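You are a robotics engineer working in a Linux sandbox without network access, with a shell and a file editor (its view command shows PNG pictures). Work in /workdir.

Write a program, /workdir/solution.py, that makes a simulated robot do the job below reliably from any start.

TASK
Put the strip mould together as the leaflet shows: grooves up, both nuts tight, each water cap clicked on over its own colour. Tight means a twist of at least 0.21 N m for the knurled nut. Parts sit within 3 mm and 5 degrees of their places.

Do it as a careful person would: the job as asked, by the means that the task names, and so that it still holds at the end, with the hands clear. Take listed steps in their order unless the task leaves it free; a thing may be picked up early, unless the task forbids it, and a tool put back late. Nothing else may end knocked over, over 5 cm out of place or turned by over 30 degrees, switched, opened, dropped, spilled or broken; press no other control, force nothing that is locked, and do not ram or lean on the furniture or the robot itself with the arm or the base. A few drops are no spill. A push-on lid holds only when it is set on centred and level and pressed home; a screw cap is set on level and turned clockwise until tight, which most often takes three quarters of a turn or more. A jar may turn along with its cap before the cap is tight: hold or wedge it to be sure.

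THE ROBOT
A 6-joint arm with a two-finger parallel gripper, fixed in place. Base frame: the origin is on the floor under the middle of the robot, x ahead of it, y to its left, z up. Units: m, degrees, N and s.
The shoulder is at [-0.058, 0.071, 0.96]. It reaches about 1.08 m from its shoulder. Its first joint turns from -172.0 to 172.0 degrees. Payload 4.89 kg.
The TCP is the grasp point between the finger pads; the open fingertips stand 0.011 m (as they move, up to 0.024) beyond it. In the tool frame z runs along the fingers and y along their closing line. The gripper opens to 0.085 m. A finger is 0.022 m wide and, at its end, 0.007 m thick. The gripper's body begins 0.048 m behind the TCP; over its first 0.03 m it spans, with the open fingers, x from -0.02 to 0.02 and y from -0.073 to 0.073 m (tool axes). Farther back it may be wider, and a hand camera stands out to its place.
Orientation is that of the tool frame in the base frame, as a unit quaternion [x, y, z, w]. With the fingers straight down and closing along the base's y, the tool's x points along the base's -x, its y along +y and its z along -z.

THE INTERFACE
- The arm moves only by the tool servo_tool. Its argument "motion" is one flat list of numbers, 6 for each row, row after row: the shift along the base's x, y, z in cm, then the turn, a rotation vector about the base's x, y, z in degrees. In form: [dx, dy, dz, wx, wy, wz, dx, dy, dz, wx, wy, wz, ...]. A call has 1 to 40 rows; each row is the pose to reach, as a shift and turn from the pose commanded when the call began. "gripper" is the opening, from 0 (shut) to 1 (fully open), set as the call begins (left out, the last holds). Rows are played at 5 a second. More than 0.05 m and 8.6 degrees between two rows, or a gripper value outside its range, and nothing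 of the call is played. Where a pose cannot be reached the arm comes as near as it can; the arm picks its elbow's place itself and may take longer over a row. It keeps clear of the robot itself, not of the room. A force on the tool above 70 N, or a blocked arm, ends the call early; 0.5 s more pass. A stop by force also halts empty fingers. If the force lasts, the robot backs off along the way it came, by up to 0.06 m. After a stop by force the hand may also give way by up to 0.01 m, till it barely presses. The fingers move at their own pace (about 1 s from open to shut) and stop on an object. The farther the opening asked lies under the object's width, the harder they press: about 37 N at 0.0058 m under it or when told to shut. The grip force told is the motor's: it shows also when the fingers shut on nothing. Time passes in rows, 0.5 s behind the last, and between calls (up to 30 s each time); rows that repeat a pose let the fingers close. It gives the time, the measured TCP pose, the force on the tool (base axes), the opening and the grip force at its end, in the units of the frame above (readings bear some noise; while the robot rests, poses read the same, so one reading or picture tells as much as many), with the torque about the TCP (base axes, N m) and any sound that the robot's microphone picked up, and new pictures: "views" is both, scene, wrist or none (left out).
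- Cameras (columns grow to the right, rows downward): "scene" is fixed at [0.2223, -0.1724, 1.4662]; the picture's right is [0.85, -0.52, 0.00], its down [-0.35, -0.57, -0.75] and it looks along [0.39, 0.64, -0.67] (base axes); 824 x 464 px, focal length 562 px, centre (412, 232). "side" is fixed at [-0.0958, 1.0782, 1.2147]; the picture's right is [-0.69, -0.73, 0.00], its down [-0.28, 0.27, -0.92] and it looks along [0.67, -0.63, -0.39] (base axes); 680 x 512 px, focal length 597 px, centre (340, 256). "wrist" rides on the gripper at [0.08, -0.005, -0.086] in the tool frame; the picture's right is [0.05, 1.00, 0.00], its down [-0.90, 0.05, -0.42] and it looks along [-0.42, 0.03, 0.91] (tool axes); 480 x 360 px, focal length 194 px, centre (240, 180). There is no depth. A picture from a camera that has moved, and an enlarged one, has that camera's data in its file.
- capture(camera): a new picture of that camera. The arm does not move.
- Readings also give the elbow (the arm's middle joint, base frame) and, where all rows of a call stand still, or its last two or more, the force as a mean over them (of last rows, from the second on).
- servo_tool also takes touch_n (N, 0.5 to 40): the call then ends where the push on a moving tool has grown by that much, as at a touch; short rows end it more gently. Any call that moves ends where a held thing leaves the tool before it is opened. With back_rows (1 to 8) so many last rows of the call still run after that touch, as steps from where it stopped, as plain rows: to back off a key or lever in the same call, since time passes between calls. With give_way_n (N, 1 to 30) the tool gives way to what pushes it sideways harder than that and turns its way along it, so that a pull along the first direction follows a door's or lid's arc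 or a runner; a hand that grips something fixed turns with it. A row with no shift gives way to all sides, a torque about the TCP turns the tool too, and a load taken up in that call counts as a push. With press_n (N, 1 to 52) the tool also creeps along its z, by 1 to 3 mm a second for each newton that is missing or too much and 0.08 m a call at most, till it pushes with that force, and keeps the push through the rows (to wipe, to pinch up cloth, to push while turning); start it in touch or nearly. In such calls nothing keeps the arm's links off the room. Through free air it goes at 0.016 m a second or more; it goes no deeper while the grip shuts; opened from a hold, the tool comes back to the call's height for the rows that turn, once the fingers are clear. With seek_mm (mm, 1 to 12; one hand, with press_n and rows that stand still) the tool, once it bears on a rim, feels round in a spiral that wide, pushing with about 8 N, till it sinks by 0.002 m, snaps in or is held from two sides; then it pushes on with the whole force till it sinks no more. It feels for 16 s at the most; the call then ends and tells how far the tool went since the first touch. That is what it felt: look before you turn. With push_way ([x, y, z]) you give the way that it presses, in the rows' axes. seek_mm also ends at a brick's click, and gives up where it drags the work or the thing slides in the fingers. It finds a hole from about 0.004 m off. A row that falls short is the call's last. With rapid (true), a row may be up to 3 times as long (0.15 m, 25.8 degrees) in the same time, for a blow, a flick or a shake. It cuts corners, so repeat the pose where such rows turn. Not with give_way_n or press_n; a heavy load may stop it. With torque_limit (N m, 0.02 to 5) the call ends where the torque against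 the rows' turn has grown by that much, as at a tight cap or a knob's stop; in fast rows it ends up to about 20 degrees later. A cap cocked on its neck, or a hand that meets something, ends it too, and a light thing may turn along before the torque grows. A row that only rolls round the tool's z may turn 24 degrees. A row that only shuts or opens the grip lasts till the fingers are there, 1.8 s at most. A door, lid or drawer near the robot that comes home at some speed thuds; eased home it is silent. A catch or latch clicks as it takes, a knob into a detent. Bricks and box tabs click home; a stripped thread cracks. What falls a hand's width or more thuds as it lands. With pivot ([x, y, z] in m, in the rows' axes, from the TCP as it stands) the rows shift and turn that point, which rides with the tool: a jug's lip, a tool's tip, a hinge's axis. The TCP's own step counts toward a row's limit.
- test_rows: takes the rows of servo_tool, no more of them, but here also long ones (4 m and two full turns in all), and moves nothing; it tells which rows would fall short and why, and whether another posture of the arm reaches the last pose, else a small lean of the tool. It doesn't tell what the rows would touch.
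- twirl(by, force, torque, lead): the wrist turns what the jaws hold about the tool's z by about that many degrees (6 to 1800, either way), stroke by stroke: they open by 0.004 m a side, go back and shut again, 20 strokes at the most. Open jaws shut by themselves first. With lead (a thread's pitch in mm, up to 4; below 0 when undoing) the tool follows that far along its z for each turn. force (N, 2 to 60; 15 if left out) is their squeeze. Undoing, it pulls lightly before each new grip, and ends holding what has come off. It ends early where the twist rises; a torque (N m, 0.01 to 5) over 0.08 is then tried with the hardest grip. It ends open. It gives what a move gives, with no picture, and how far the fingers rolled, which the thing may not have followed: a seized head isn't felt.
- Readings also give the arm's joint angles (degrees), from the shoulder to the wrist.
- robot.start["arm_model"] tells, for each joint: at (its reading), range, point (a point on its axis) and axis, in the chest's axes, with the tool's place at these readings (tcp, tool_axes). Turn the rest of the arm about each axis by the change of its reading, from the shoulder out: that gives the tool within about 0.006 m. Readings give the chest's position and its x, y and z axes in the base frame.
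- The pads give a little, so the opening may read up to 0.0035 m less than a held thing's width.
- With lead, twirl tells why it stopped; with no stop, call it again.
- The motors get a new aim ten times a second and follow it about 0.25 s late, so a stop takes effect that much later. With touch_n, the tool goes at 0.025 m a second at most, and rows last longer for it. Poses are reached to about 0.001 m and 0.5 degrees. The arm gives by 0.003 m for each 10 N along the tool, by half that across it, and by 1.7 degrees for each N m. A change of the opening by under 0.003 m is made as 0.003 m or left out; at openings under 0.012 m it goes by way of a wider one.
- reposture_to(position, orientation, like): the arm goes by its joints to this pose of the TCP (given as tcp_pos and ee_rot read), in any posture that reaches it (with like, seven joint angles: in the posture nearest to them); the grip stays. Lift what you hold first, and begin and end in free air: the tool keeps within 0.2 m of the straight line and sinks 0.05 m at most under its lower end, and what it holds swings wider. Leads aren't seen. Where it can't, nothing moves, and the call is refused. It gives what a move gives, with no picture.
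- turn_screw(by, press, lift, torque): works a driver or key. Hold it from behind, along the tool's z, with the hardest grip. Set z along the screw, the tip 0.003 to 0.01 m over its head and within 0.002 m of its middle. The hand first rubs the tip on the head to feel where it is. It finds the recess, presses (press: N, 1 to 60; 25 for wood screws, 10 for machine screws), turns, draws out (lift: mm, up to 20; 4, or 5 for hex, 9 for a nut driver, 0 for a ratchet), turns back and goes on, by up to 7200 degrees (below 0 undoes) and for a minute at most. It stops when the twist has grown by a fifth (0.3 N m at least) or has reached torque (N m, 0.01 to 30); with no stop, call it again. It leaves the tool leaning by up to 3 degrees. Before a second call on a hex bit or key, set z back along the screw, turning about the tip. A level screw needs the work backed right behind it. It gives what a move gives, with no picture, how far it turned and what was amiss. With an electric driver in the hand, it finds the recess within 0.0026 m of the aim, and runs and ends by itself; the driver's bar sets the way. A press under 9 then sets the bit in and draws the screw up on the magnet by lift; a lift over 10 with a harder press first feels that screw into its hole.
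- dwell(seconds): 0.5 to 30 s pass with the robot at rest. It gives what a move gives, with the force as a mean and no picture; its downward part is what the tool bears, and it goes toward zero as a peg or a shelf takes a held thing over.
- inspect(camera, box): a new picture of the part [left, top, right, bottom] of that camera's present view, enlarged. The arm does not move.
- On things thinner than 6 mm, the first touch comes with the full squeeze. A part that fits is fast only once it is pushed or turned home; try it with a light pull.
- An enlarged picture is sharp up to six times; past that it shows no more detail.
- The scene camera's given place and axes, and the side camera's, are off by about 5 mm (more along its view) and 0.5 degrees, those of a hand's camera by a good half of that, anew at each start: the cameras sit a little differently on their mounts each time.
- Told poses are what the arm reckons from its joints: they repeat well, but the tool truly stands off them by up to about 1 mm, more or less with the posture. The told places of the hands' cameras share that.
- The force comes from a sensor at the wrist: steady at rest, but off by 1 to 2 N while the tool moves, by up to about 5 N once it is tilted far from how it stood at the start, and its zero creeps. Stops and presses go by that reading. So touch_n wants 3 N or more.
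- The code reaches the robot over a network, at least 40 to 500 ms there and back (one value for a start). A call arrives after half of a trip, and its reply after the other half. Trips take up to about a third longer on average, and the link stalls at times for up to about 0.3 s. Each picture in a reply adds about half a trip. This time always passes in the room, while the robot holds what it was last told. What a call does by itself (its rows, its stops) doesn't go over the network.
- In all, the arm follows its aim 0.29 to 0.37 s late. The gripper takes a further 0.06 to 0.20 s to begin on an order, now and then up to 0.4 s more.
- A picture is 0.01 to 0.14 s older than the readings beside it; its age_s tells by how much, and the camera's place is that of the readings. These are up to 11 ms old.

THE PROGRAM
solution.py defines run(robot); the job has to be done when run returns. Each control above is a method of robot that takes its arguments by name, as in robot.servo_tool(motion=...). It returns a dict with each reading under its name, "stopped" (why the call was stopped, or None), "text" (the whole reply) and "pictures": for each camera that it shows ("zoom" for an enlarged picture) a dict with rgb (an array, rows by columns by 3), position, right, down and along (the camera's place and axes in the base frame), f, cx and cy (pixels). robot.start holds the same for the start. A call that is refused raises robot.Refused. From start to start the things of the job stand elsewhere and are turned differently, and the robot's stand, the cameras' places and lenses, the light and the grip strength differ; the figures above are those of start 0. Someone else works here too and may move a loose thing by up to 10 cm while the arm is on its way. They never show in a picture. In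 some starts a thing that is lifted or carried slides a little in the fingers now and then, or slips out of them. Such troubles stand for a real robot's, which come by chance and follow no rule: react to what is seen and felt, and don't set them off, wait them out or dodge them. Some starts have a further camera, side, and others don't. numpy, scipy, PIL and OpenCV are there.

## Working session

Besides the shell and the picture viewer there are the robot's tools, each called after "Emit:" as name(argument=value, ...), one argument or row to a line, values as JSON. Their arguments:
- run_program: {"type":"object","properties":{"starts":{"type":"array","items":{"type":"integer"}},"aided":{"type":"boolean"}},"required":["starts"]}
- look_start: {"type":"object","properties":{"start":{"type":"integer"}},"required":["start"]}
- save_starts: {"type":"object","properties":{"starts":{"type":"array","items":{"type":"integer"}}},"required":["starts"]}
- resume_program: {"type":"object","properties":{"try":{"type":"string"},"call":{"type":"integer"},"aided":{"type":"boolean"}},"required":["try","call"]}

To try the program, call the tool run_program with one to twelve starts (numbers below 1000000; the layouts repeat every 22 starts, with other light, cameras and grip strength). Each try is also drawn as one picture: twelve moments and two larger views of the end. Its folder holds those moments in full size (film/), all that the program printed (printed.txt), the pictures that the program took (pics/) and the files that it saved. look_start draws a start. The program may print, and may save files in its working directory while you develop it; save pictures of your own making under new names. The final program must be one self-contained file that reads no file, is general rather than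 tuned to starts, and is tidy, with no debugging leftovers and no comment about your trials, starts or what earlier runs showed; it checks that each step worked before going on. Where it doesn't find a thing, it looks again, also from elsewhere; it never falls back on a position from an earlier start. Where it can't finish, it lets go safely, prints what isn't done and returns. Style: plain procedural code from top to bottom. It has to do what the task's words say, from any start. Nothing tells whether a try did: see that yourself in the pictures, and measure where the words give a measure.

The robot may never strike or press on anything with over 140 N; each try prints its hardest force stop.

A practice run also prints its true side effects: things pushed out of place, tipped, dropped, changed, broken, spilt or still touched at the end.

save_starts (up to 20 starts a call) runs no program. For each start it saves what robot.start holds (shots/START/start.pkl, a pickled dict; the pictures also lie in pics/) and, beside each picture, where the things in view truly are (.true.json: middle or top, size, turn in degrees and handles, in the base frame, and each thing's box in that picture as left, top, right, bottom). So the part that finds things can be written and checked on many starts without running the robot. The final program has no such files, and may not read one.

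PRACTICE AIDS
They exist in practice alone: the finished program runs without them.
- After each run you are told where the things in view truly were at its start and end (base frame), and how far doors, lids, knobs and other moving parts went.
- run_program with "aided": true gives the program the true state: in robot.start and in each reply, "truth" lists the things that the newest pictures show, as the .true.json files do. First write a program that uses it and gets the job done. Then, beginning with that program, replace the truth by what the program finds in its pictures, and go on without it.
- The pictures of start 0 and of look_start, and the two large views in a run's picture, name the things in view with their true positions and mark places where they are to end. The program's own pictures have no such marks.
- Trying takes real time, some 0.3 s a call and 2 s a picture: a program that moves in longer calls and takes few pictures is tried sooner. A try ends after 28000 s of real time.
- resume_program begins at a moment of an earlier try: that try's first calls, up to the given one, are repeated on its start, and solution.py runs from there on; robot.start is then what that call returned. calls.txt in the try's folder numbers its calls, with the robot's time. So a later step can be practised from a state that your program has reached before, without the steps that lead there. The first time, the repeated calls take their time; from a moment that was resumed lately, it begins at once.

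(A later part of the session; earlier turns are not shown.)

Emit:
run_program(
  starts=[80,81,82,83,84,85,86,87,88,89],
)

```text
start 80: the program ran to its end; ended at 1113 s after 573 calls; force stops 0; side effects: none; picture: runs/029_start80/film.png
truly, at the start (base frame, m): mould base middle [0.807, 0.356, 0.775], turned -105.0 degrees; guide pillar middle [0.762, 0.145, 0.779], turned 33.0 degrees; cavity insert middle [0.808, 0.695, 0.757], turned -174.0 degrees; end stop middle [0.931, 0.584, 0.757], turned 77.0 degrees; guide bush middle [0.552, 0.055, 0.756], turned -92.0 degrees; guide pillar middle [0.806, 0.143, 0.779], turned -124.0 degrees; cavity insert middle [0.75, 0.567, 0.757], turned 1.0 degrees; end stop middle [0.593, 0.173, 0.757], turned 124.0 degrees; guide bush middle [0.828, 0.082, 0.756], turned -58.0 degrees; runner block middle [0.844, 0.624, 0.757], turned 170.0 degrees; top plate middle [0.659, 0.39, 0.752], turned -100.0 degrees; sprue bush middle [0.763, 0.056, 0.757], turned -107.0 degrees; locating ring middle [0.655, 0.06, 0.751], turned -91.0 degrees; knurled nut middle [0.988, 0.028, 0.754], turned -62.0 degrees; knurled nut middle [0.678, 0.652, 0.754], turned -131.0 degrees; blue water cap middle [0.675, -0.019, 0.756], turned 149.0 degrees
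truly, at the end (base frame, m): mould base middle [0.807, 0.356, 0.775], turned -105.0 degrees; guide pillar middle [0.789, 0.228, 0.783], turned 36.0 degrees; cavity insert middle [0.804, 0.357, 0.765], turned -105.0 degrees; end stop middle [0.794, 0.248, 0.765], turned 75.0 degrees; guide bush middle [0.788, 0.229, 0.787], turned -76.0 degrees; guide pillar middle [0.855, 0.477, 0.783], turned -92.0 degrees; cavity insert middle [0.84, 0.348, 0.765], turned 75.0 degrees; end stop middle [0.85, 0.457, 0.765], turned -105.0 degrees; guide bush middle [0.855, 0.477, 0.787], turned -43.0 degrees; runner block middle [0.822, 0.353, 0.765], turned -105.0 degrees; top plate middle [0.822, 0.353, 0.782], turned -105.0 degrees; sprue bush middle [0.822, 0.353, 0.788], turned -92.0 degrees; locating ring middle [0.821, 0.352, 0.792], turned -76.0 degrees; knurled nut middle [0.806, 0.293, 0.795], turned -46.0 degrees; knurled nut middle [0.838, 0.412, 0.795], turned -134.0 degrees; blue water cap middle [0.754, 0.314, 0.773], turned 178.0 degrees
The mould is put together.

start 81: the program ran to its end; ended at 1180 s after 650 calls; force stops 0; side effects: none; picture: runs/029_start81/film.png
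truly, at the start (base frame, m): mould base middle [0.732, 0.312, 0.772], turned -90.0 degrees; guide pillar middle [0.71, 0.086, 0.776], turned -95.0 degrees; cavity insert middle [0.696, 0.508, 0.754], turned -6.0 degrees; end stop middle [0.912, 0.611, 0.754], turned -160.0 degrees; guide bush middle [0.613, 0.128, 0.753], turned 148.0 degrees; guide pillar middle [0.755, 0.082, 0.776], turned -95.0 degrees; cavity insert middle [0.774, 0.548, 0.754], turned 0.0 degrees; end stop middle [0.532, 0.467, 0.754], turned 40.0 degrees; guide bush middle [0.517, 0.184, 0.753], turned -128.0 degrees; runner block middle [0.531, 0.364, 0.754], turned 159.0 degrees; top plate middle [0.601, 0.313, 0.749], turned -95.0 degrees; sprue bush middle [0.843, 0.012, 0.754], turned -53.0 degrees; locating ring middle [0.526, 0.124, 0.748], turned 79.0 degrees; knurled nut middle [0.658, -0.013, 0.751], turned 97.0 degrees; knurled nut middle [0.523, -0.052, 0.751], turned 121.0 degrees; blue water cap middle [0.553, 0.405, 0.752], turned -62.0 degrees
truly, at the end (base frame, m): mould base middle [0.732, 0.312, 0.772], turned -90.0 degrees; guide pillar middle [0.748, 0.181, 0.78], turned -90.0 degrees; cavity insert middle [0.728, 0.312, 0.762], turned 90.0 degrees; end stop middle [0.748, 0.202, 0.762], turned -90.0 degrees; guide bush middle [0.746, 0.443, 0.784], turned 163.0 degrees; guide pillar middle [0.746, 0.443, 0.78], turned -60.0 degrees; cavity insert middle [0.767, 0.312, 0.762], turned 90.0 degrees; end stop middle [0.747, 0.421, 0.762], turned 91.0 degrees; guide bush middle [0.748, 0.181, 0.784], turned -128.0 degrees; runner block middle [0.748, 0.312, 0.762], turned -90.0 degrees; top plate middle [0.747, 0.312, 0.779], turned -90.0 degrees; sprue bush middle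 [0.747, 0.312, 0.785], turned 37.0 degrees; locating ring middle [0.747, 0.312, 0.79], turned 94.0 degrees; knurled nut middle [0.747, 0.374, 0.793], turned 103.0 degrees; knurled nut middle [0.748, 0.249, 0.793], turned 136.0 degrees; blue water cap middle [0.69, 0.422, 0.771], turned -92.0 degrees
Setback: the arm was stopped on its way
The mould is put together.

start 82: the program ran to its end; ended at 765 s after 716 calls; force stops 0; side effects: none; picture: runs/029_start82/film.png
truly, at the start (base frame, m): mould base middle [0.616, 0.362, 0.766], turned -84.0 degrees; guide pillar middle [0.632, 0.147, 0.77], turned 149.0 degrees; cavity insert middle [0.517, 0.547, 0.749], turned -7.0 degrees; end stop middle [0.425, 0.488, 0.749], turned 51.0 degrees; guide bush middle [0.525, 0.198, 0.748], turned 122.0 degrees; guide pillar middle [0.673, 0.133, 0.77], turned 93.0 degrees; cavity insert middle [0.617, 0.609, 0.749], turned 3.0 degrees; end stop middle [0.467, 0.646, 0.749], turned 26.0 degrees; guide bush middle [0.443, 0.017, 0.748], turned 180.0 degrees; runner block middle [0.613, 0.037, 0.749], turned -144.0 degrees; top plate middle [0.479, 0.383, 0.744], turned -101.0 degrees; sprue bush middle [0.525, 0.121, 0.749], turned 80.0 degrees; locating ring middle [0.795, 0.054, 0.743], turned -85.0 degrees; knurled nut middle [0.462, 0.178, 0.746], turned -126.0 degrees; knurled nut middle [0.67, -0.001, 0.746], turned 7.0 degrees; blue water cap middle [0.504, 0.758, 0.747], turned -37.0 degrees
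truly, at the end (base frame, m): mould base middle [0.616, 0.362, 0.766], turned -84.0 degrees; guide pillar middle [0.632, 0.147, 0.77], turned 149.0 degrees; cavity insert middle [0.648, 0.366, 0.757], turned 96.0 degrees; end stop middle [0.425, 0.488, 0.749], turned 51.0 degrees; guide bush middle [0.525, 0.198, 0.748], turned 122.0 degrees; guide pillar middle [0.673, 0.133, 0.77], turned 93.0 degrees; cavity insert middle [0.626, 0.585, 0.832], turned -138.0 degrees; end stop middle [0.467, 0.646, 0.749], turned 26.0 degrees; guide bush middle [0.443, 0.017, 0.748], turned 180.0 degrees; runner block middle [0.63, 0.364, 0.757], turned -84.0 degrees; top plate middle [0.479, 0.383, 0.744], turned -101.0 degrees; sprue bush middle [0.525, 0.121, 0.749], turned 80.0 degrees; locating ring middle [0.795, 0.054, 0.743], turned -85.0 degrees; knurled nut middle [0.462, 0.178, 0.746], turned -126.0 degrees; knurled nut middle [0.67, -0.001, 0.746], turned 7.0 degrees; blue water cap middle [0.504, 0.758, 0.747], turned -37.0 degrees
Setback: the runner block is not where it was
Setback: the arm was stopped on its way
Setback: the cavity insert is not where it was
Setback: the cavity insert is not home
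Setback: the cavity insert is not home
Setback: the cavity insert is not home
Setback: the cavity insert is not home
Not done: cavity insert, end stop, end stop, guide pillar, guide pillar, top plate, guide bush, guide bush, sprue bush, locating ring, knurled nut, knurled nut, blue cap, red cap, blue cap, red cap

start 83: the program ran to its end; ended at 1040 s after 585 calls; force stops 0; side effects: none; picture: runs/029_start83/film.png
truly, at the start (base frame, m): mould base middle [0.669, 0.445, 0.77], turned -86.0 degrees; guide pillar middle [0.659, 0.248, 0.774], turned -85.0 degrees; cavity insert middle [0.525, 0.652, 0.753], turned 20.0 degrees; end stop middle [0.559, 0.743, 0.753], turned -158.0 degrees; guide bush middle [0.488, 0.184, 0.752], turned 38.0 degrees; guide pillar middle [0.703, 0.252, 0.774], turned -85.0 degrees; cavity insert middle [0.697, 0.767, 0.753], turned 28.0 degrees; end stop middle [0.662, 0.653, 0.753], turned 89.0 degrees; guide bush middle [0.708, 0.201, 0.752], turned -87.0 degrees; runner block middle [0.585, 0.861, 0.753], turned 85.0 degrees; top plate middle [0.487, 0.444, 0.748], turned -91.0 degrees; sprue bush middle [0.547, 0.172, 0.753], turned -147.0 degrees; locating ring middle [0.789, 0.167, 0.747], turned -4.0 degrees; knurled nut middle [0.539, 0.232, 0.749], turned -141.0 degrees; knurled nut middle [0.551, 0.119, 0.749], turned -116.0 degrees; blue water cap middle [0.468, 0.123, 0.751], turned -37.0 degrees
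truly, at the end (base frame, m): mould base middle [0.669, 0.445, 0.77], turned -86.0 degrees; guide pillar middle [0.692, 0.318, 0.778], turned -71.0 degrees; cavity insert middle [0.702, 0.447, 0.761], turned 94.0 degrees; end stop middle [0.676, 0.553, 0.761], turned -86.0 degrees; guide bush middle [0.675, 0.573, 0.782], turned 68.0 degrees; guide pillar middle [0.675, 0.573, 0.778], turned -56.0 degrees; cavity insert middle [0.665, 0.445, 0.761], turned 94.0 degrees; end stop middle [0.691, 0.339, 0.761], turned 94.0 degrees; guide bush middle [0.692, 0.318, 0.782], turned -146.0 degrees; runner block middle [0.684, 0.446, 0.761], turned 94.0 degrees; top plate middle [0.684, 0.446, 0.777], turned -86.0 degrees; sprue bush middle [0.684, 0.446, 0.783], turned -117.0 degrees; locating ring middle [0.684, 0.445, 0.788], turned 21.0 degrees; knurled nut middle [0.688, 0.385, 0.791], turned -10.0 degrees; knurled nut middle [0.679, 0.507, 0.791], turned 18.0 degrees; blue water cap middle [0.621, 0.55, 0.769], turned -22.0 degrees
The mould is put together.

start 84: the program ran to its end; ended at 1253 s after 774 calls; force stops 0; side effects: none; picture: runs/029_start84/film.png
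truly, at the start (base frame, m): mould base middle [0.742, 0.31, 0.771], turned -93.0 degrees; guide pillar middle [0.716, 0.083, 0.775], turned -94.0 degrees; cavity insert middle [0.671, 0.504, 0.752], turned -5.0 degrees; end stop middle [0.772, 0.616, 0.752], turned 122.0 degrees; guide bush middle [0.617, -0.093, 0.751], turned 173.0 degrees; guide pillar middle [0.763, 0.08, 0.775], turned -94.0 degrees; cavity insert middle [0.654, 0.551, 0.752], turned -4.0 degrees; end stop middle [0.624, 0.672, 0.752], turned -16.0 degrees; guide bush middle [0.806, 0.001, 0.751], turned -136.0 degrees; runner block middle [0.755, 0.728, 0.752], turned 1.0 degrees; top plate middle [0.613, 0.297, 0.747], turned 86.0 degrees; sprue bush middle [0.886, -0.06, 0.752], turned 178.0 degrees; locating ring middle [0.536, -0.061, 0.745], turned 84.0 degrees; knurled nut middle [0.656, 0.014, 0.748], turned 46.0 degrees; knurled nut middle [0.781, -0.082, 0.748], turned 68.0 degrees; blue water cap middle [0.602, 0.081, 0.75], turned -85.0 degrees
truly, at the end (base frame, m): mould base middle [0.742, 0.31, 0.771], turned -93.0 degrees; guide pillar middle [0.75, 0.171, 0.779], turned -94.0 degrees; cavity insert middle [0.778, 0.308, 0.761], turned 87.0 degrees; end stop middle [0.692, 0.293, 0.761], turned -127.0 degrees; guide bush middle [0.75, 0.171, 0.784], turned -158.0 degrees; guide pillar middle [0.766, 0.447, 0.779], turned -72.0 degrees; cavity insert middle [0.738, 0.311, 0.761], turned 87.0 degrees; end stop middle [0.765, 0.425, 0.761], turned 87.0 degrees; guide bush middle [0.766, 0.447, 0.784], turned -95.0 degrees; runner block middle [0.758, 0.31, 0.761], turned 87.0 degrees; top plate middle [0.758, 0.309, 0.779], turned 87.0 degrees; sprue bush middle [0.758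, 0.309, 0.785], turned -152.0 degrees; locating ring middle [0.758, 0.309, 0.79], turned 115.0 degrees; knurled nut middle [0.754, 0.244, 0.793], turned 174.0 degrees; knurled nut middle [0.762, 0.375, 0.793], turned -167.0 degrees; blue water cap middle [0.705, 0.43, 0.769], turned -55.0 degrees
Setback: the arm was stopped on its way
Setback: the end stop is not where it was
Setback: the arm was stopped on its way
The mould is put together.

start 85: the program ran to its end; ended at 1306 s after 658 calls; force stops 0; side effects: none; picture: runs/029_start85/film.png
truly, at the start (base frame, m): mould base middle [0.701, 0.49, 0.774], turned -97.0 degrees; guide pillar middle [0.726, 0.217, 0.778], turned 157.0 degrees; cavity insert middle [0.668, 0.696, 0.755], turned 15.0 degrees; end stop middle [0.675, 0.834, 0.755], turned 75.0 degrees; guide bush middle [0.515, 0.697, 0.754], turned -5.0 degrees; guide pillar middle [0.772, 0.205, 0.778], turned -168.0 degrees; cavity insert middle [0.576, 0.831, 0.755], turned -114.0 degrees; end stop middle [0.544, 0.171, 0.755], turned -62.0 degrees; guide bush middle [0.611, 0.153, 0.754], turned 12.0 degrees; runner block middle [0.49, 0.532, 0.755], turned 91.0 degrees; top plate middle [0.57, 0.481, 0.75], turned -87.0 degrees; sprue bush middle [0.588, 0.29, 0.755], turned 169.0 degrees; locating ring middle [0.845, 0.122, 0.748], turned -51.0 degrees; knurled nut middle [0.835, 0.237, 0.752], turned 176.0 degrees; knurled nut middle [0.668, 0.167, 0.752], turned 111.0 degrees; blue water cap middle [0.679, 0.099, 0.753], turned 19.0 degrees
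truly, at the end (base frame, m): mould base middle [0.701, 0.49, 0.774], turned -97.0 degrees; guide pillar middle [0.701, 0.353, 0.782], turned -180.0 degrees; cavity insert middle [0.737, 0.486, 0.764], turned 83.0 degrees; end stop middle [0.704, 0.374, 0.764], turned 83.0 degrees; guide bush middle [0.732, 0.623, 0.787], turned -21.0 degrees; guide pillar middle [0.732, 0.624, 0.782], turned -131.0 degrees; cavity insert middle [0.697, 0.491, 0.764], turned -97.0 degrees; end stop middle [0.73, 0.602, 0.764], turned 83.0 degrees; guide bush middle [0.701, 0.353, 0.787], turned 27.0 degrees; runner block middle [0.717, 0.488, 0.764], turned 83.0 degrees; top plate middle [0.717, 0.488, 0.781], turned -97.0 degrees; sprue bush middle [0.717, 0.488, 0.788], turned 179.0 degrees; locating ring middle [0.716, 0.488, 0.792], turned -21.0 degrees; knurled nut middle [0.71, 0.424, 0.796], turned 163.0 degrees; knurled nut middle [0.724, 0.553, 0.796], turned -177.0 degrees; blue water cap middle [0.652, 0.438, 0.772], turned 49.0 degrees
Setback: the arm was stopped on its way
The mould is put together.

start 86: the program ran to its end; ended at 1072 s after 539 calls; force stops 0; side effects: none; picture: runs/029_start86/film.png
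truly, at the start (base frame, m): mould base middle [0.668, 0.336, 0.777], turned -90.0 degrees; guide pillar middle [0.634, 0.127, 0.781], turned -52.0 degrees; cavity insert middle [0.439, 0.456, 0.759], turned -95.0 degrees; end stop middle [0.626, 0.533, 0.759], turned -91.0 degrees; guide bush middle [0.527, 0.055, 0.758], turned -49.0 degrees; guide pillar middle [0.681, 0.133, 0.781], turned -103.0 degrees; cavity insert middle [0.721, 0.641, 0.759], turned -167.0 degrees; end stop middle [0.536, -0.019, 0.759], turned -69.0 degrees; guide bush middle [0.438, 0.045, 0.758], turned 39.0 degrees; runner block middle [0.805, 0.033, 0.759], turned -72.0 degrees; top plate middle [0.542, 0.334, 0.753], turned -83.0 degrees; sprue bush middle [0.471, 0.286, 0.759], turned 77.0 degrees; locating ring middle [0.494, 0.13, 0.752], turned 102.0 degrees; knurled nut middle [0.474, 0.388, 0.755], turned 61.0 degrees; knurled nut middle [0.614, 0.044, 0.755], turned 74.0 degrees; blue water cap middle [0.489, 0.577, 0.757], turned -175.0 degrees
truly, at the end (base frame, m): mould base middle [0.669, 0.336, 0.777], turned -90.0 degrees; guide pillar middle [0.684, 0.2, 0.785], turned -59.0 degrees; cavity insert middle [0.704, 0.336, 0.767], turned -90.0 degrees; end stop middle [0.684, 0.222, 0.767], turned -90.0 degrees; guide bush middle [0.684, 0.2, 0.79], turned -34.0 degrees; guide pillar middle [0.685, 0.472, 0.785], turned -81.0 degrees; cavity insert middle [0.664, 0.337, 0.767], turned -90.0 degrees; end stop middle [0.685, 0.451, 0.767], turned 90.0 degrees; guide bush middle [0.685, 0.472, 0.79], turned 83.0 degrees; runner block middle [0.684, 0.336, 0.767], turned -90.0 degrees; top plate middle [0.684, 0.336, 0.785], turned -90.0 degrees; sprue bush middle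 [0.684, 0.336, 0.791], turned 77.0 degrees; locating ring middle [0.684, 0.336, 0.796], turned 117.0 degrees; knurled nut middle [0.684, 0.401, 0.799], turned -98.0 degrees; knurled nut middle [0.684, 0.271, 0.799], turned -31.0 degrees; blue water cap middle [0.625, 0.279, 0.776], turned 155.0 degrees
The mould is put together.

start 87: the program ran to its end; ended at 726 s after 618 calls; force stops 0; side effects: none; picture: runs/029_start87/film.png
truly, at the start (base frame, m): mould base middle [0.784, 0.241, 0.768], turned -88.0 degrees; guide pillar middle [0.766, 0.03, 0.771], turned -112.0 degrees; cavity insert middle [0.702, 0.444, 0.751], turned -11.0 degrees; end stop middle [0.615, 0.6, 0.751], turned -102.0 degrees; guide bush middle [0.572, 0.222, 0.75], turned 8.0 degrees; guide pillar middle [0.806, 0.014, 0.771], turned -112.0 degrees; cavity insert middle [0.893, 0.53, 0.751], turned 14.0 degrees; end stop middle [0.839, 0.616, 0.751], turned -129.0 degrees; guide bush middle [0.865, -0.123, 0.75], turned 53.0 degrees; runner block middle [0.74, 0.565, 0.751], turned 70.0 degrees; top plate middle [0.658, 0.215, 0.746], turned -99.0 degrees; sprue bush middle [0.977, -0.1, 0.751], turned -34.0 degrees; locating ring middle [0.623, -0.028, 0.745], turned 89.0 degrees; knurled nut middle [0.902, -0.072, 0.747], turned 142.0 degrees; knurled nut middle [0.602, 0.035, 0.747], turned -56.0 degrees; blue water cap middle [0.565, 0.163, 0.749], turned 62.0 degrees
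truly, at the end (base frame, m): mould base middle [0.784, 0.241, 0.768], turned -88.0 degrees; guide pillar middle [0.766, 0.03, 0.771], turned -112.0 degrees; cavity insert middle [0.817, 0.242, 0.758], turned 92.0 degrees; end stop middle [0.615, 0.6, 0.751], turned -102.0 degrees; guide bush middle [0.572, 0.222, 0.75], turned 8.0 degrees; guide pillar middle [0.806, 0.014, 0.771], turned -112.0 degrees; cavity insert middle [0.791, 0.375, 0.768], turned 61.0 degrees; end stop middle [0.839, 0.616, 0.751], turned -129.0 degrees; guide bush middle [0.865, -0.123, 0.75], turned 53.0 degrees; runner block middle [0.798, 0.242, 0.758], turned 92.0 degrees; top plate middle [0.658, 0.215, 0.746], turned -99.0 degrees; sprue bush middle [0.977, -0.1, 0.751], turned -34.0 degrees; locating ring middle [0.623, -0.028, 0.745], turned 89.0 degrees; knurled nut middle [0.902, -0.072, 0.747], turned 142.0 degrees; knurled nut middle [0.602, 0.035, 0.747], turned -56.0 degrees; blue water cap middle [0.565, 0.163, 0.749], turned 62.0 degrees
Setback: the arm was stopped on its way
Setback: the arm was stopped on its way
Setback: no cavity insert is found
Setback: no cavity insert is found
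Setback: no cavity insert is found
Setback: no cavity insert is found
Not done: cavity insert, end stop, end stop, guide pillar, guide pillar, top plate, guide bush, guide bush, sprue bush, locating ring, knurled nut, knurled nut, blue cap, red cap, blue cap, red cap

start 88: the program ran to its end; ended at 1309 s after 582 calls; force stops 0; side effects: none; picture: runs/029_start88/film.png
truly, at the start (base frame, m): mould base middle [0.678, 0.552, 0.764], turned -81.0 degrees; guide pillar middle [0.709, 0.32, 0.768], turned 48.0 degrees; cavity insert middle [0.513, 0.698, 0.747], turned 14.0 degrees; end stop middle [0.499, 0.816, 0.747], turned 135.0 degrees; guide bush middle [0.818, 0.283, 0.746], turned 88.0 degrees; guide pillar middle [0.754, 0.32, 0.768], turned -172.0 degrees; cavity insert middle [0.61, 0.792, 0.747], turned 1.0 degrees; end stop middle [0.636, 0.24, 0.747], turned -35.0 degrees; guide bush middle [0.5, 0.221, 0.746], turned 93.0 degrees; runner block middle [0.601, 0.153, 0.747], turned -165.0 degrees; top plate middle [0.557, 0.524, 0.742], turned -79.0 degrees; sprue bush middle [0.508, 0.153, 0.747], turned -14.0 degrees; locating ring middle [0.513, 0.325, 0.74], turned -64.0 degrees; knurled nut middle [0.509, 0.426, 0.743], turned 128.0 degrees; knurled nut middle [0.685, 0.839, 0.743], turned -16.0 degrees; blue water cap middle [0.457, 0.515, 0.745], turned -88.0 degrees
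truly, at the end (base frame, m): mould base middle [0.678, 0.552, 0.764], turned -81.0 degrees; guide pillar middle [0.712, 0.426, 0.772], turned 57.0 degrees; cavity insert middle [0.711, 0.557, 0.755], turned 99.0 degrees; end stop middle [0.709, 0.447, 0.755], turned 99.0 degrees; guide bush middle [0.712, 0.426, 0.777], turned 102.0 degrees; guide pillar middle [0.673, 0.682, 0.772], turned -148.0 degrees; cavity insert middle [0.674, 0.551, 0.755], turned 99.0 degrees; end stop middle [0.676, 0.662, 0.755], turned 99.0 degrees; guide bush middle [0.673, 0.682, 0.777], turned 123.0 degrees; runner block middle [0.693, 0.554, 0.755], turned -81.0 degrees; top plate middle [0.692, 0.554, 0.772], turned -81.0 degrees; sprue bush middle [0.692, 0.554, 0.778], turned 16.0 degrees; locating ring middle [0.692, 0.554, 0.782], turned -49.0 degrees; knurled nut middle [0.683, 0.615, 0.785], turned 10.0 degrees; knurled nut middle [0.702, 0.493, 0.785], turned 168.0 degrees; blue water cap middle [0.62, 0.654, 0.763], turned -103.0 degrees
The mould is put together.

start 89: the program ran to its end; ended at 1199 s after 555 calls; force stops 0; side effects: none; picture: runs/029_start89/film.png
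truly, at the start (base frame, m): mould base middle [0.785, -0.094, 0.775], turned -138.0 degrees; guide pillar middle [0.638, -0.271, 0.779], turned 31.0 degrees; cavity insert middle [0.907, 0.059, 0.759], turned 139.0 degrees; end stop middle [0.448, -0.303, 0.759], turned -66.0 degrees; guide bush middle [0.681, -0.383, 0.758], turned 134.0 degrees; guide pillar middle [0.658, -0.307, 0.779], turned -86.0 degrees; cavity insert middle [0.692, 0.055, 0.759], turned -135.0 degrees; end stop middle [0.634, -0.391, 0.759], turned -60.0 degrees; guide bush middle [0.666, -0.491, 0.758], turned 1.0 degrees; runner block middle [0.584, -0.437, 0.759], turned -51.0 degrees; top plate middle [0.693, -0.042, 0.755], turned -135.0 degrees; sprue bush middle [0.426, -0.234, 0.759], turned -58.0 degrees; locating ring middle [1.113, 0.008, 0.753], turned 110.0 degrees; knurled nut middle [0.912, 0.28, 0.756], turned 75.0 degrees; knurled nut middle [0.482, -0.198, 0.756], turned 96.0 degrees; blue water cap middle [0.546, -0.153, 0.758], turned -144.0 degrees
truly, at the end (base frame, m): mould base middle [0.786, -0.094, 0.775], turned -138.0 degrees; guide pillar middle [0.884, -0.023, 0.783], turned 45.0 degrees; cavity insert middle [0.807, -0.117, 0.767], turned -138.0 degrees; end stop middle [0.87, -0.037, 0.767], turned 42.0 degrees; guide bush middle [0.706, -0.185, 0.787], turned 133.0 degrees; guide pillar middle [0.706, -0.185, 0.783], turned -87.0 degrees; cavity insert middle [0.783, -0.091, 0.767], turned -138.0 degrees; end stop middle [0.72, -0.172, 0.767], turned 42.0 degrees; guide bush middle [0.884, -0.023, 0.787], turned 28.0 degrees; runner block middle [0.795, -0.104, 0.767], turned 42.0 degrees; top plate middle [0.795, -0.104, 0.782], turned -138.0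 degrees; sprue bush middle [0.795, -0.104, 0.788], turned -28.0 degrees; locating ring middle [0.795, -0.104, 0.792], turned 94.0 degrees; knurled nut middle [0.838, -0.066, 0.795], turned -127.0 degrees; knurled nut middle [0.752, -0.143, 0.795], turned -43.0 degrees; blue water cap middle [0.836, 0.003, 0.774], turned -144.0 degrees
The mould is put together.
```

View /workdir/runs/029_start82/film.png

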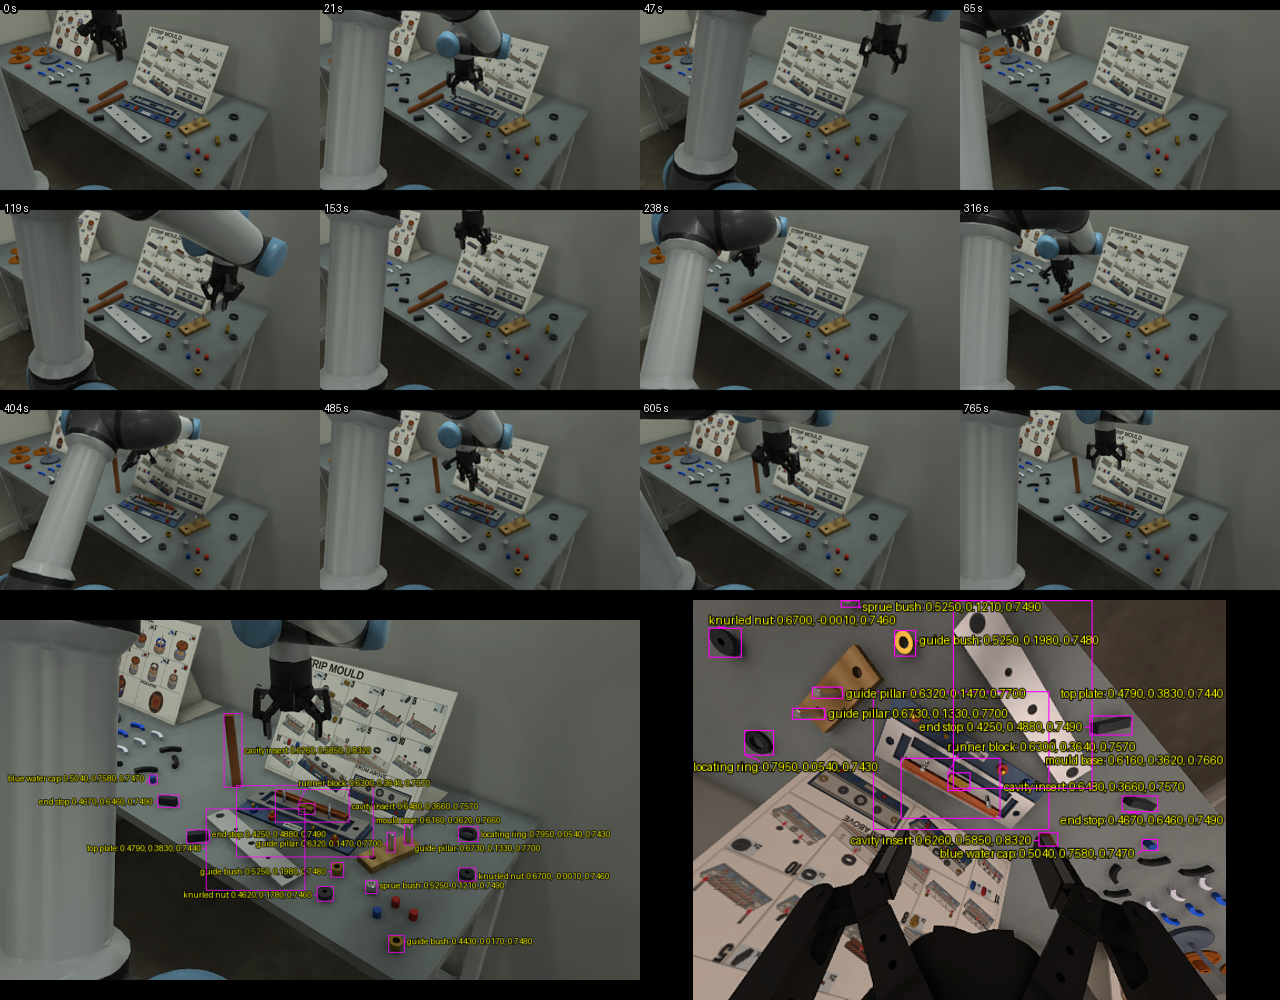

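View /workdir/runs/029_start84/film.png

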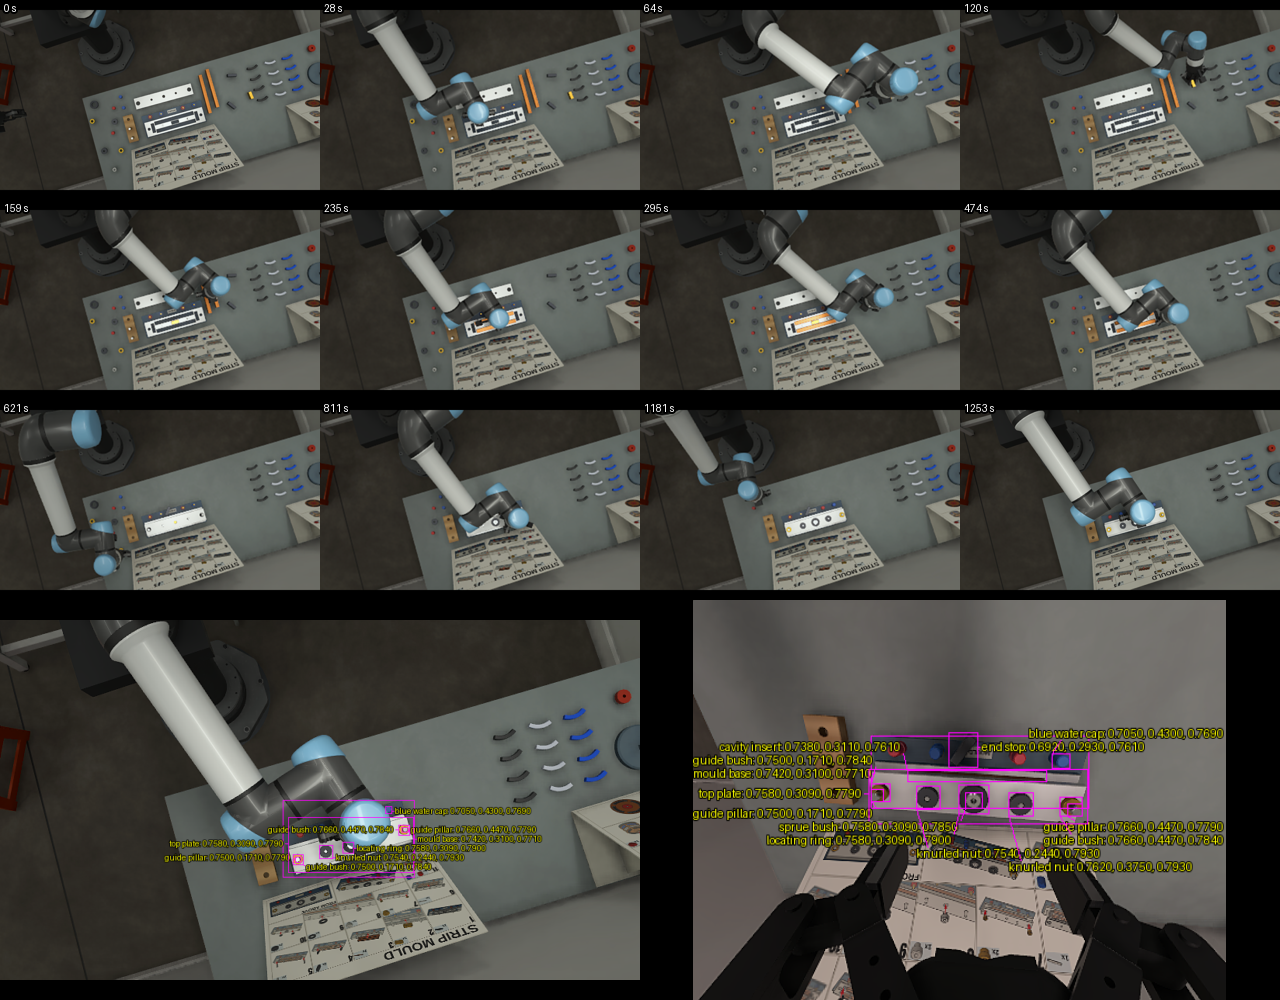

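View /workdir/runs/029_start87/film.png

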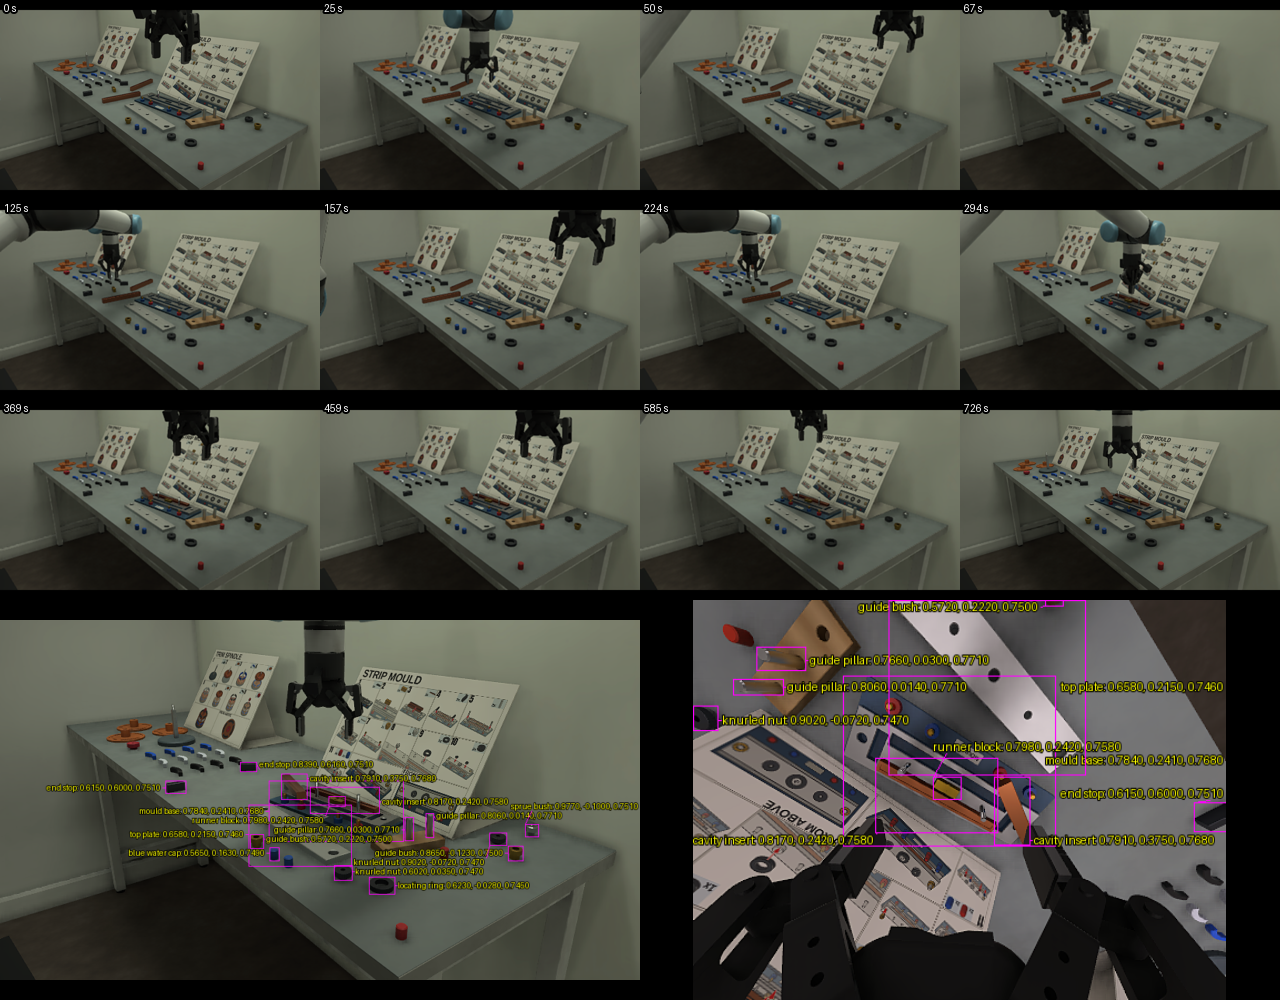

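```bash
cd /workdir && for s in 81 82 84 85 87; do echo == $s; ls runs/029_start$s; grep -n -i "left\|stopp\|thud\|slip" runs/029_start$s/calls.txt | cut -c1-260 | head -20; done; head -5 runs/029_start82/calls.txt | cut -c1-300
```

```text
== 81
calls.txt
film
film.png
pics
printed.txt
solution.py
== 82
calls.txt
film
film.png
pics
printed.txt
solution.py
== 84
calls.txt
film
film.png
pics
printed.txt
solution.py
== 85
calls.txt
film
film.png
pics
printed.txt
solution.py
== 87
calls.txt
film
film.png
pics
printed.txt
solution.py
1 0.1 s inspect
2 0.4 s inspect
3 0.7 s inspect
4 1.0 s inspect
5 2.6 s servo_tool
```

```bash
cd /workdir && cat dev/off.py dev/resume.py dev/e13.py dev/e12.py; cat tools/ed.py; ls runs | tr '\n' ' '
```

```text
"""offline harness: exec(open('dev/off.py').read())"""
import os; os.environ["OMP_NUM_THREADS"] = os.environ["OPENBLAS_NUM_THREADS"] = "1"
import glob, sys, pickle, json
sys.path.insert(0, '/workdir/tools')
from views import load_views
import util
for _f in sorted(glob.glob('/workdir/src/[1-9]*.py')):
    exec(compile(open(_f).read(), _f, 'exec'))
exec(open('/workdir/dev/devhooks.py').read())
def devlog(*a): print(*a)
def restore(run, upto=None):
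    k = int(run.split('start')[-1])
    vs = load_views(run)
    v = vs[-1] if upto is None else [v for v in vs if v.n == upto][0]
    S.__dict__.clear(); S.__dict__.update(v.state)
    if glob.glob(run + '/stock.pkl'): SHAPES['leaflet'] = pickle.load(open(run + '/stock.pkl', 'rb'))[1]['leaflet']
    return k, {v.n: v for v in vs}
def true_things(k):
    out = []
    for t in util.truth(k % 22):
        out.append((t['name'], np.array(t['centre']) * 1000, t))
    return out
def overlay(view, things, scale=1.0, crop=None):
    im = view.rgb[..., ::-1].copy()
    im = cv2.resize(im, None, fx=scale, fy=scale, interpolation=cv2.INTER_CUBIC)
    for kind, T in things:
        p, w = visible_edges(kind, T, view, [], 1.5)
        for u in (project(view, apply(T, p)) + 0.5) * scale - 0.5:
            cv2.circle(im, tuple((u * 16).round().astype(int)), 6, (0, 255, 0), -1, cv2.LINE_AA, 4)
    return im
def crop_overlay(view, kind, T, size=600, extra=(), margin=12, draw=True):
    px = project(view, apply(T, corners(kind)))
    c = (px.min(0) + px.max(0)) / 2; h = np.ptp(px, axis=0).max() / 2 + margin
    s = size / (2 * h)
    M = np.array([[s, 0, -(c[0] - h) * s], [0, s, -(c[1] - h) * s]])
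    im = cv2.warpAffine(view.rgb[..., ::-1].copy(), M, (size, size), flags=cv2.INTER_CUBIC)
    if draw:
      for kk, TT in [(kind, T), *extra]:
        p, w = visible_edges(kk, TT, view, [o for o in [(kind, T), *extra] if o[1] is not TT], max(0.7, 7 / (s * pixels_per_mm(view, T[:3, 3]))))
        for u in project(view, apply(TT, p)) * s + M[:, 2]:
            if abs(u).max() < 2000: cv2.circle(im, tuple((u * 16).round().astype(int)), 8, (0, 255, 0), -1, cv2.LINE_AA, 4)
    cv2.putText(im, str(getattr(view, 'n', '')), (3, 14), 0, 0.5, (0, 255, 255))
    return im
def sheet(ims, cols, out='/tmp/a.png'):
    ims = list(ims)
    while len(ims) % cols: ims.append(0 * ims[0])
    cv2.imwrite(out, np.vstack([np.hstack(ims[i:i + cols]) for i in range(0, len(ims), cols)]))
def surveys_of(vs):
    ns = [n for n in sorted(vs) if vs[n].rgb.shape[:2] == (1080, 1440)]
    return [[vs[n] for n in ns[i:i + 7]] for i in range(0, len(ns) - 6, 7)]
def use_state(view):
    S.__dict__.clear(); S.__dict__.update(pickle.loads(pickle.dumps(view.state))); S.skins = {}; S.ground = []
def events(run_):
    out = []; n = 0
    for l in open(run_ + '/dev.log'):
        w = l.split()
        if w and w[0] == 'view': n = int(w[1])
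        if w and w[0] in ('there', 'load', 'seated'): out.append((w[0], ' '.join(w[1:3]), n))
        if w and w[0] == 'base' and n > 5: out.append(('base', 'base', n))
    return out
def subject(view, kind):
    use_state(view)
    th = S.held or min(things(kind), key=lambda t: norm(t.pose[:3, 3] - apply(S.hand, [0, 0, 50])))
    return th, (S.hand @ S.grip if S.held else th.pose)
def dev_resume(robot, folder, n):
    dev_load(robot, folder + '/stock.pkl')
    with open(folder + '/views.pkl', 'rb') as f:
        while True:
            d = pickle.load(f)
            if d['n'] == n: break
    S.__dict__.update(d['state']); note(robot.start); S.skins = {}; robot.start['pictures']['wrist'] = {'rgb': S.lens.rgb}
def run(robot):
    begin(robot); find_base(); calibrate()
    views = survey(); take_stock(views); S.steps = read_steps(views); dev_stocked()
    rng = np.random.default_rng(int(S.scale * 1e6))
    late = int(open('/workdir/cache/late.txt').read().count(str(round(robot.start['tcp_pos'][0], 2)))) if 0 else rng.random() < 0.5
    xs = list(rng.permutation([-125, -42, 42, 125]))
    def on_mould(): return apply(S.base, [xs.pop() + rng.uniform(-12, 12), rng.uniform(-68, 15), 0])
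    def on(kind, x, y): return apply(things(kind)[0].pose, [x + rng.uniform(-20, 20), rng.uniform(-y, y), 0])
    if late:
        for kind, place in S.steps:
            if kind in ('cavity insert', 'guide pillar', 'top plate'):
                try: put_in(kind, place)
                except Trouble as t: print(t); return
        drops = [(kind, on_mould()) for kind in rng.permutation(['guide bush', 'sprue bush', 'locating ring', 'knurled nut', 'red cap', 'blue cap'])[:4]]
        drops.append((rng.choice(['guide bush', 'knurled nut', 'red cap']), on('rack', 0, 28)))
    else:
        drops = [(kind, on_mould()) for kind in ('runner block', 'end stop', 'guide pillar')]
        drops += [('end stop', on('top plate', 90, 32)), ('cavity insert', on('top plate', -90, 30))]
    for kind, at in drops:
        kind = str(kind)
        options = [(ease(H, w + 12, tree) - w / 15, th, H, w) for th in things(kind) if not th.fitted for tree in [obstacles(th)] for H, w in grips(kind, th.pose)]
        e, thing, H, w = max(options, key=lambda g: g[0])
        if e == -np.inf: print('skip', kind); continue
        try:
            pick(thing, H, w); S.failed = []
            T = pose(*at[:2], S.table, heading(thing.pose[:, 0])); tree = obstacles(thing)
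            T = raised(T, 90)
            while tree.query(apply(T, edges(kind, 4)[0]))[0].min() > 14 and T[2, 3] > S.table + 27 and clearance([T @ inv(S.grip)], w + 30, tree) > 12: T = raised(T, -2)
            travel(T @ inv(S.grip))
            goal = pose(*S.base[:3, 1] * 10 + [0, 0, 5]) @ S.aim
            play(line(S.aim, goal, 4) + [goal] * 5, width=S.width + 25)
            S.held = None; S.things = [t for t in S.things if t is not thing]; S.dropped_at = at[:2]; S.dropped = kind, T
            S.clutter = np.vstack([S.clutter, apply(raised(T, -10), edges(kind, 4)[0])])
            slide(within_reach(raised(goal, 70)), rest=1)
            survey()
            print(kind, (inv(S.base) @ T)[:3, 3].round())
        except Trouble as t:
            print(kind, t); get_clear()
def dev_resume(robot, folder, n):
    dev_load(robot, folder + '/stock.pkl')
    with open(folder + '/views.pkl', 'rb') as f:
        while True:
            d = pickle.load(f)
            if d['n'] == n: break
    S.__dict__.update(d['state']); note(robot.start); S.skins = {}; robot.start['pictures']['wrist'] = {'rgb': S.lens.rgb}
def run(robot):
    dev_resume(robot, '/workdir/runs/020_start26', 73)
    S.aim = S.hand.copy(); S.failed = []
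    put_in(*open_steps()[0])
def sub(path, old, new):
    path = '/workdir/src/' + path if not path.startswith(('/', 'src', 'dev')) else path
    s = open(path).read(); assert s.count(old) == 1, (path, old, s.count(old)); open(path, 'w').write(s.replace(old, new))
def redef(path, name, new):
    """replace a top-level function"""
    import re
    path = '/workdir/src/' + path
    s = open(path).read()
    m = re.search(r'^def %s\(.*?(?=^\S|\Z)' % name, s, re.S | re.M)
    first = s.index('\n', m.start())
    m2 = re.search(r'^\S|\Z', s[first:], re.M)
    end = first + m2.start()
    open(path, 'w').write(s[:m.start()] + new.strip('\n') + ('\n\n\n' if new.strip() else '') + s[end:])
002_start0 004_start0 005_start0 006_start0 008_start0 008_start1 008_start2 009_start12 009_start15 009_start17 009_start3 009_start6 009_start8 010_start10 011_start0 011_start12 011_start2 011_start6 012_start0 012_start1 012_start2 012_start3 012_start4 012_start5 012_start6 012_start7 013_start2 014_start11 014_start13 014_start14 014_start16 014_start18 014_start19 014_start20 014_start21 014_start34 014_start37 014_start39 014_start9 015_start14 016_start14 017_start14 018_start0 018_start12 018_start16 018_start3 019_start0 020_start23 020_start26 020_start30 020_start32 020_start36 020_start43 020_start52 020_start56 020_start59 021_start30 022_start30 023_start30 024_start30 025_start30 026_start26 027_start66 027_start68 027_start69 027_start71 027_start72 027_start73 027_start74 027_start75 027_start77 027_start79 028_start0 028_start10 028_start12 028_start13 028_start16 028_start20 028_start21 028_start3 028_start4 028_start9 029_start80 029_start81 029_start82 029_start83 029_start84 029_start85 029_start86 029_start87 029_start88 029_start89 
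```

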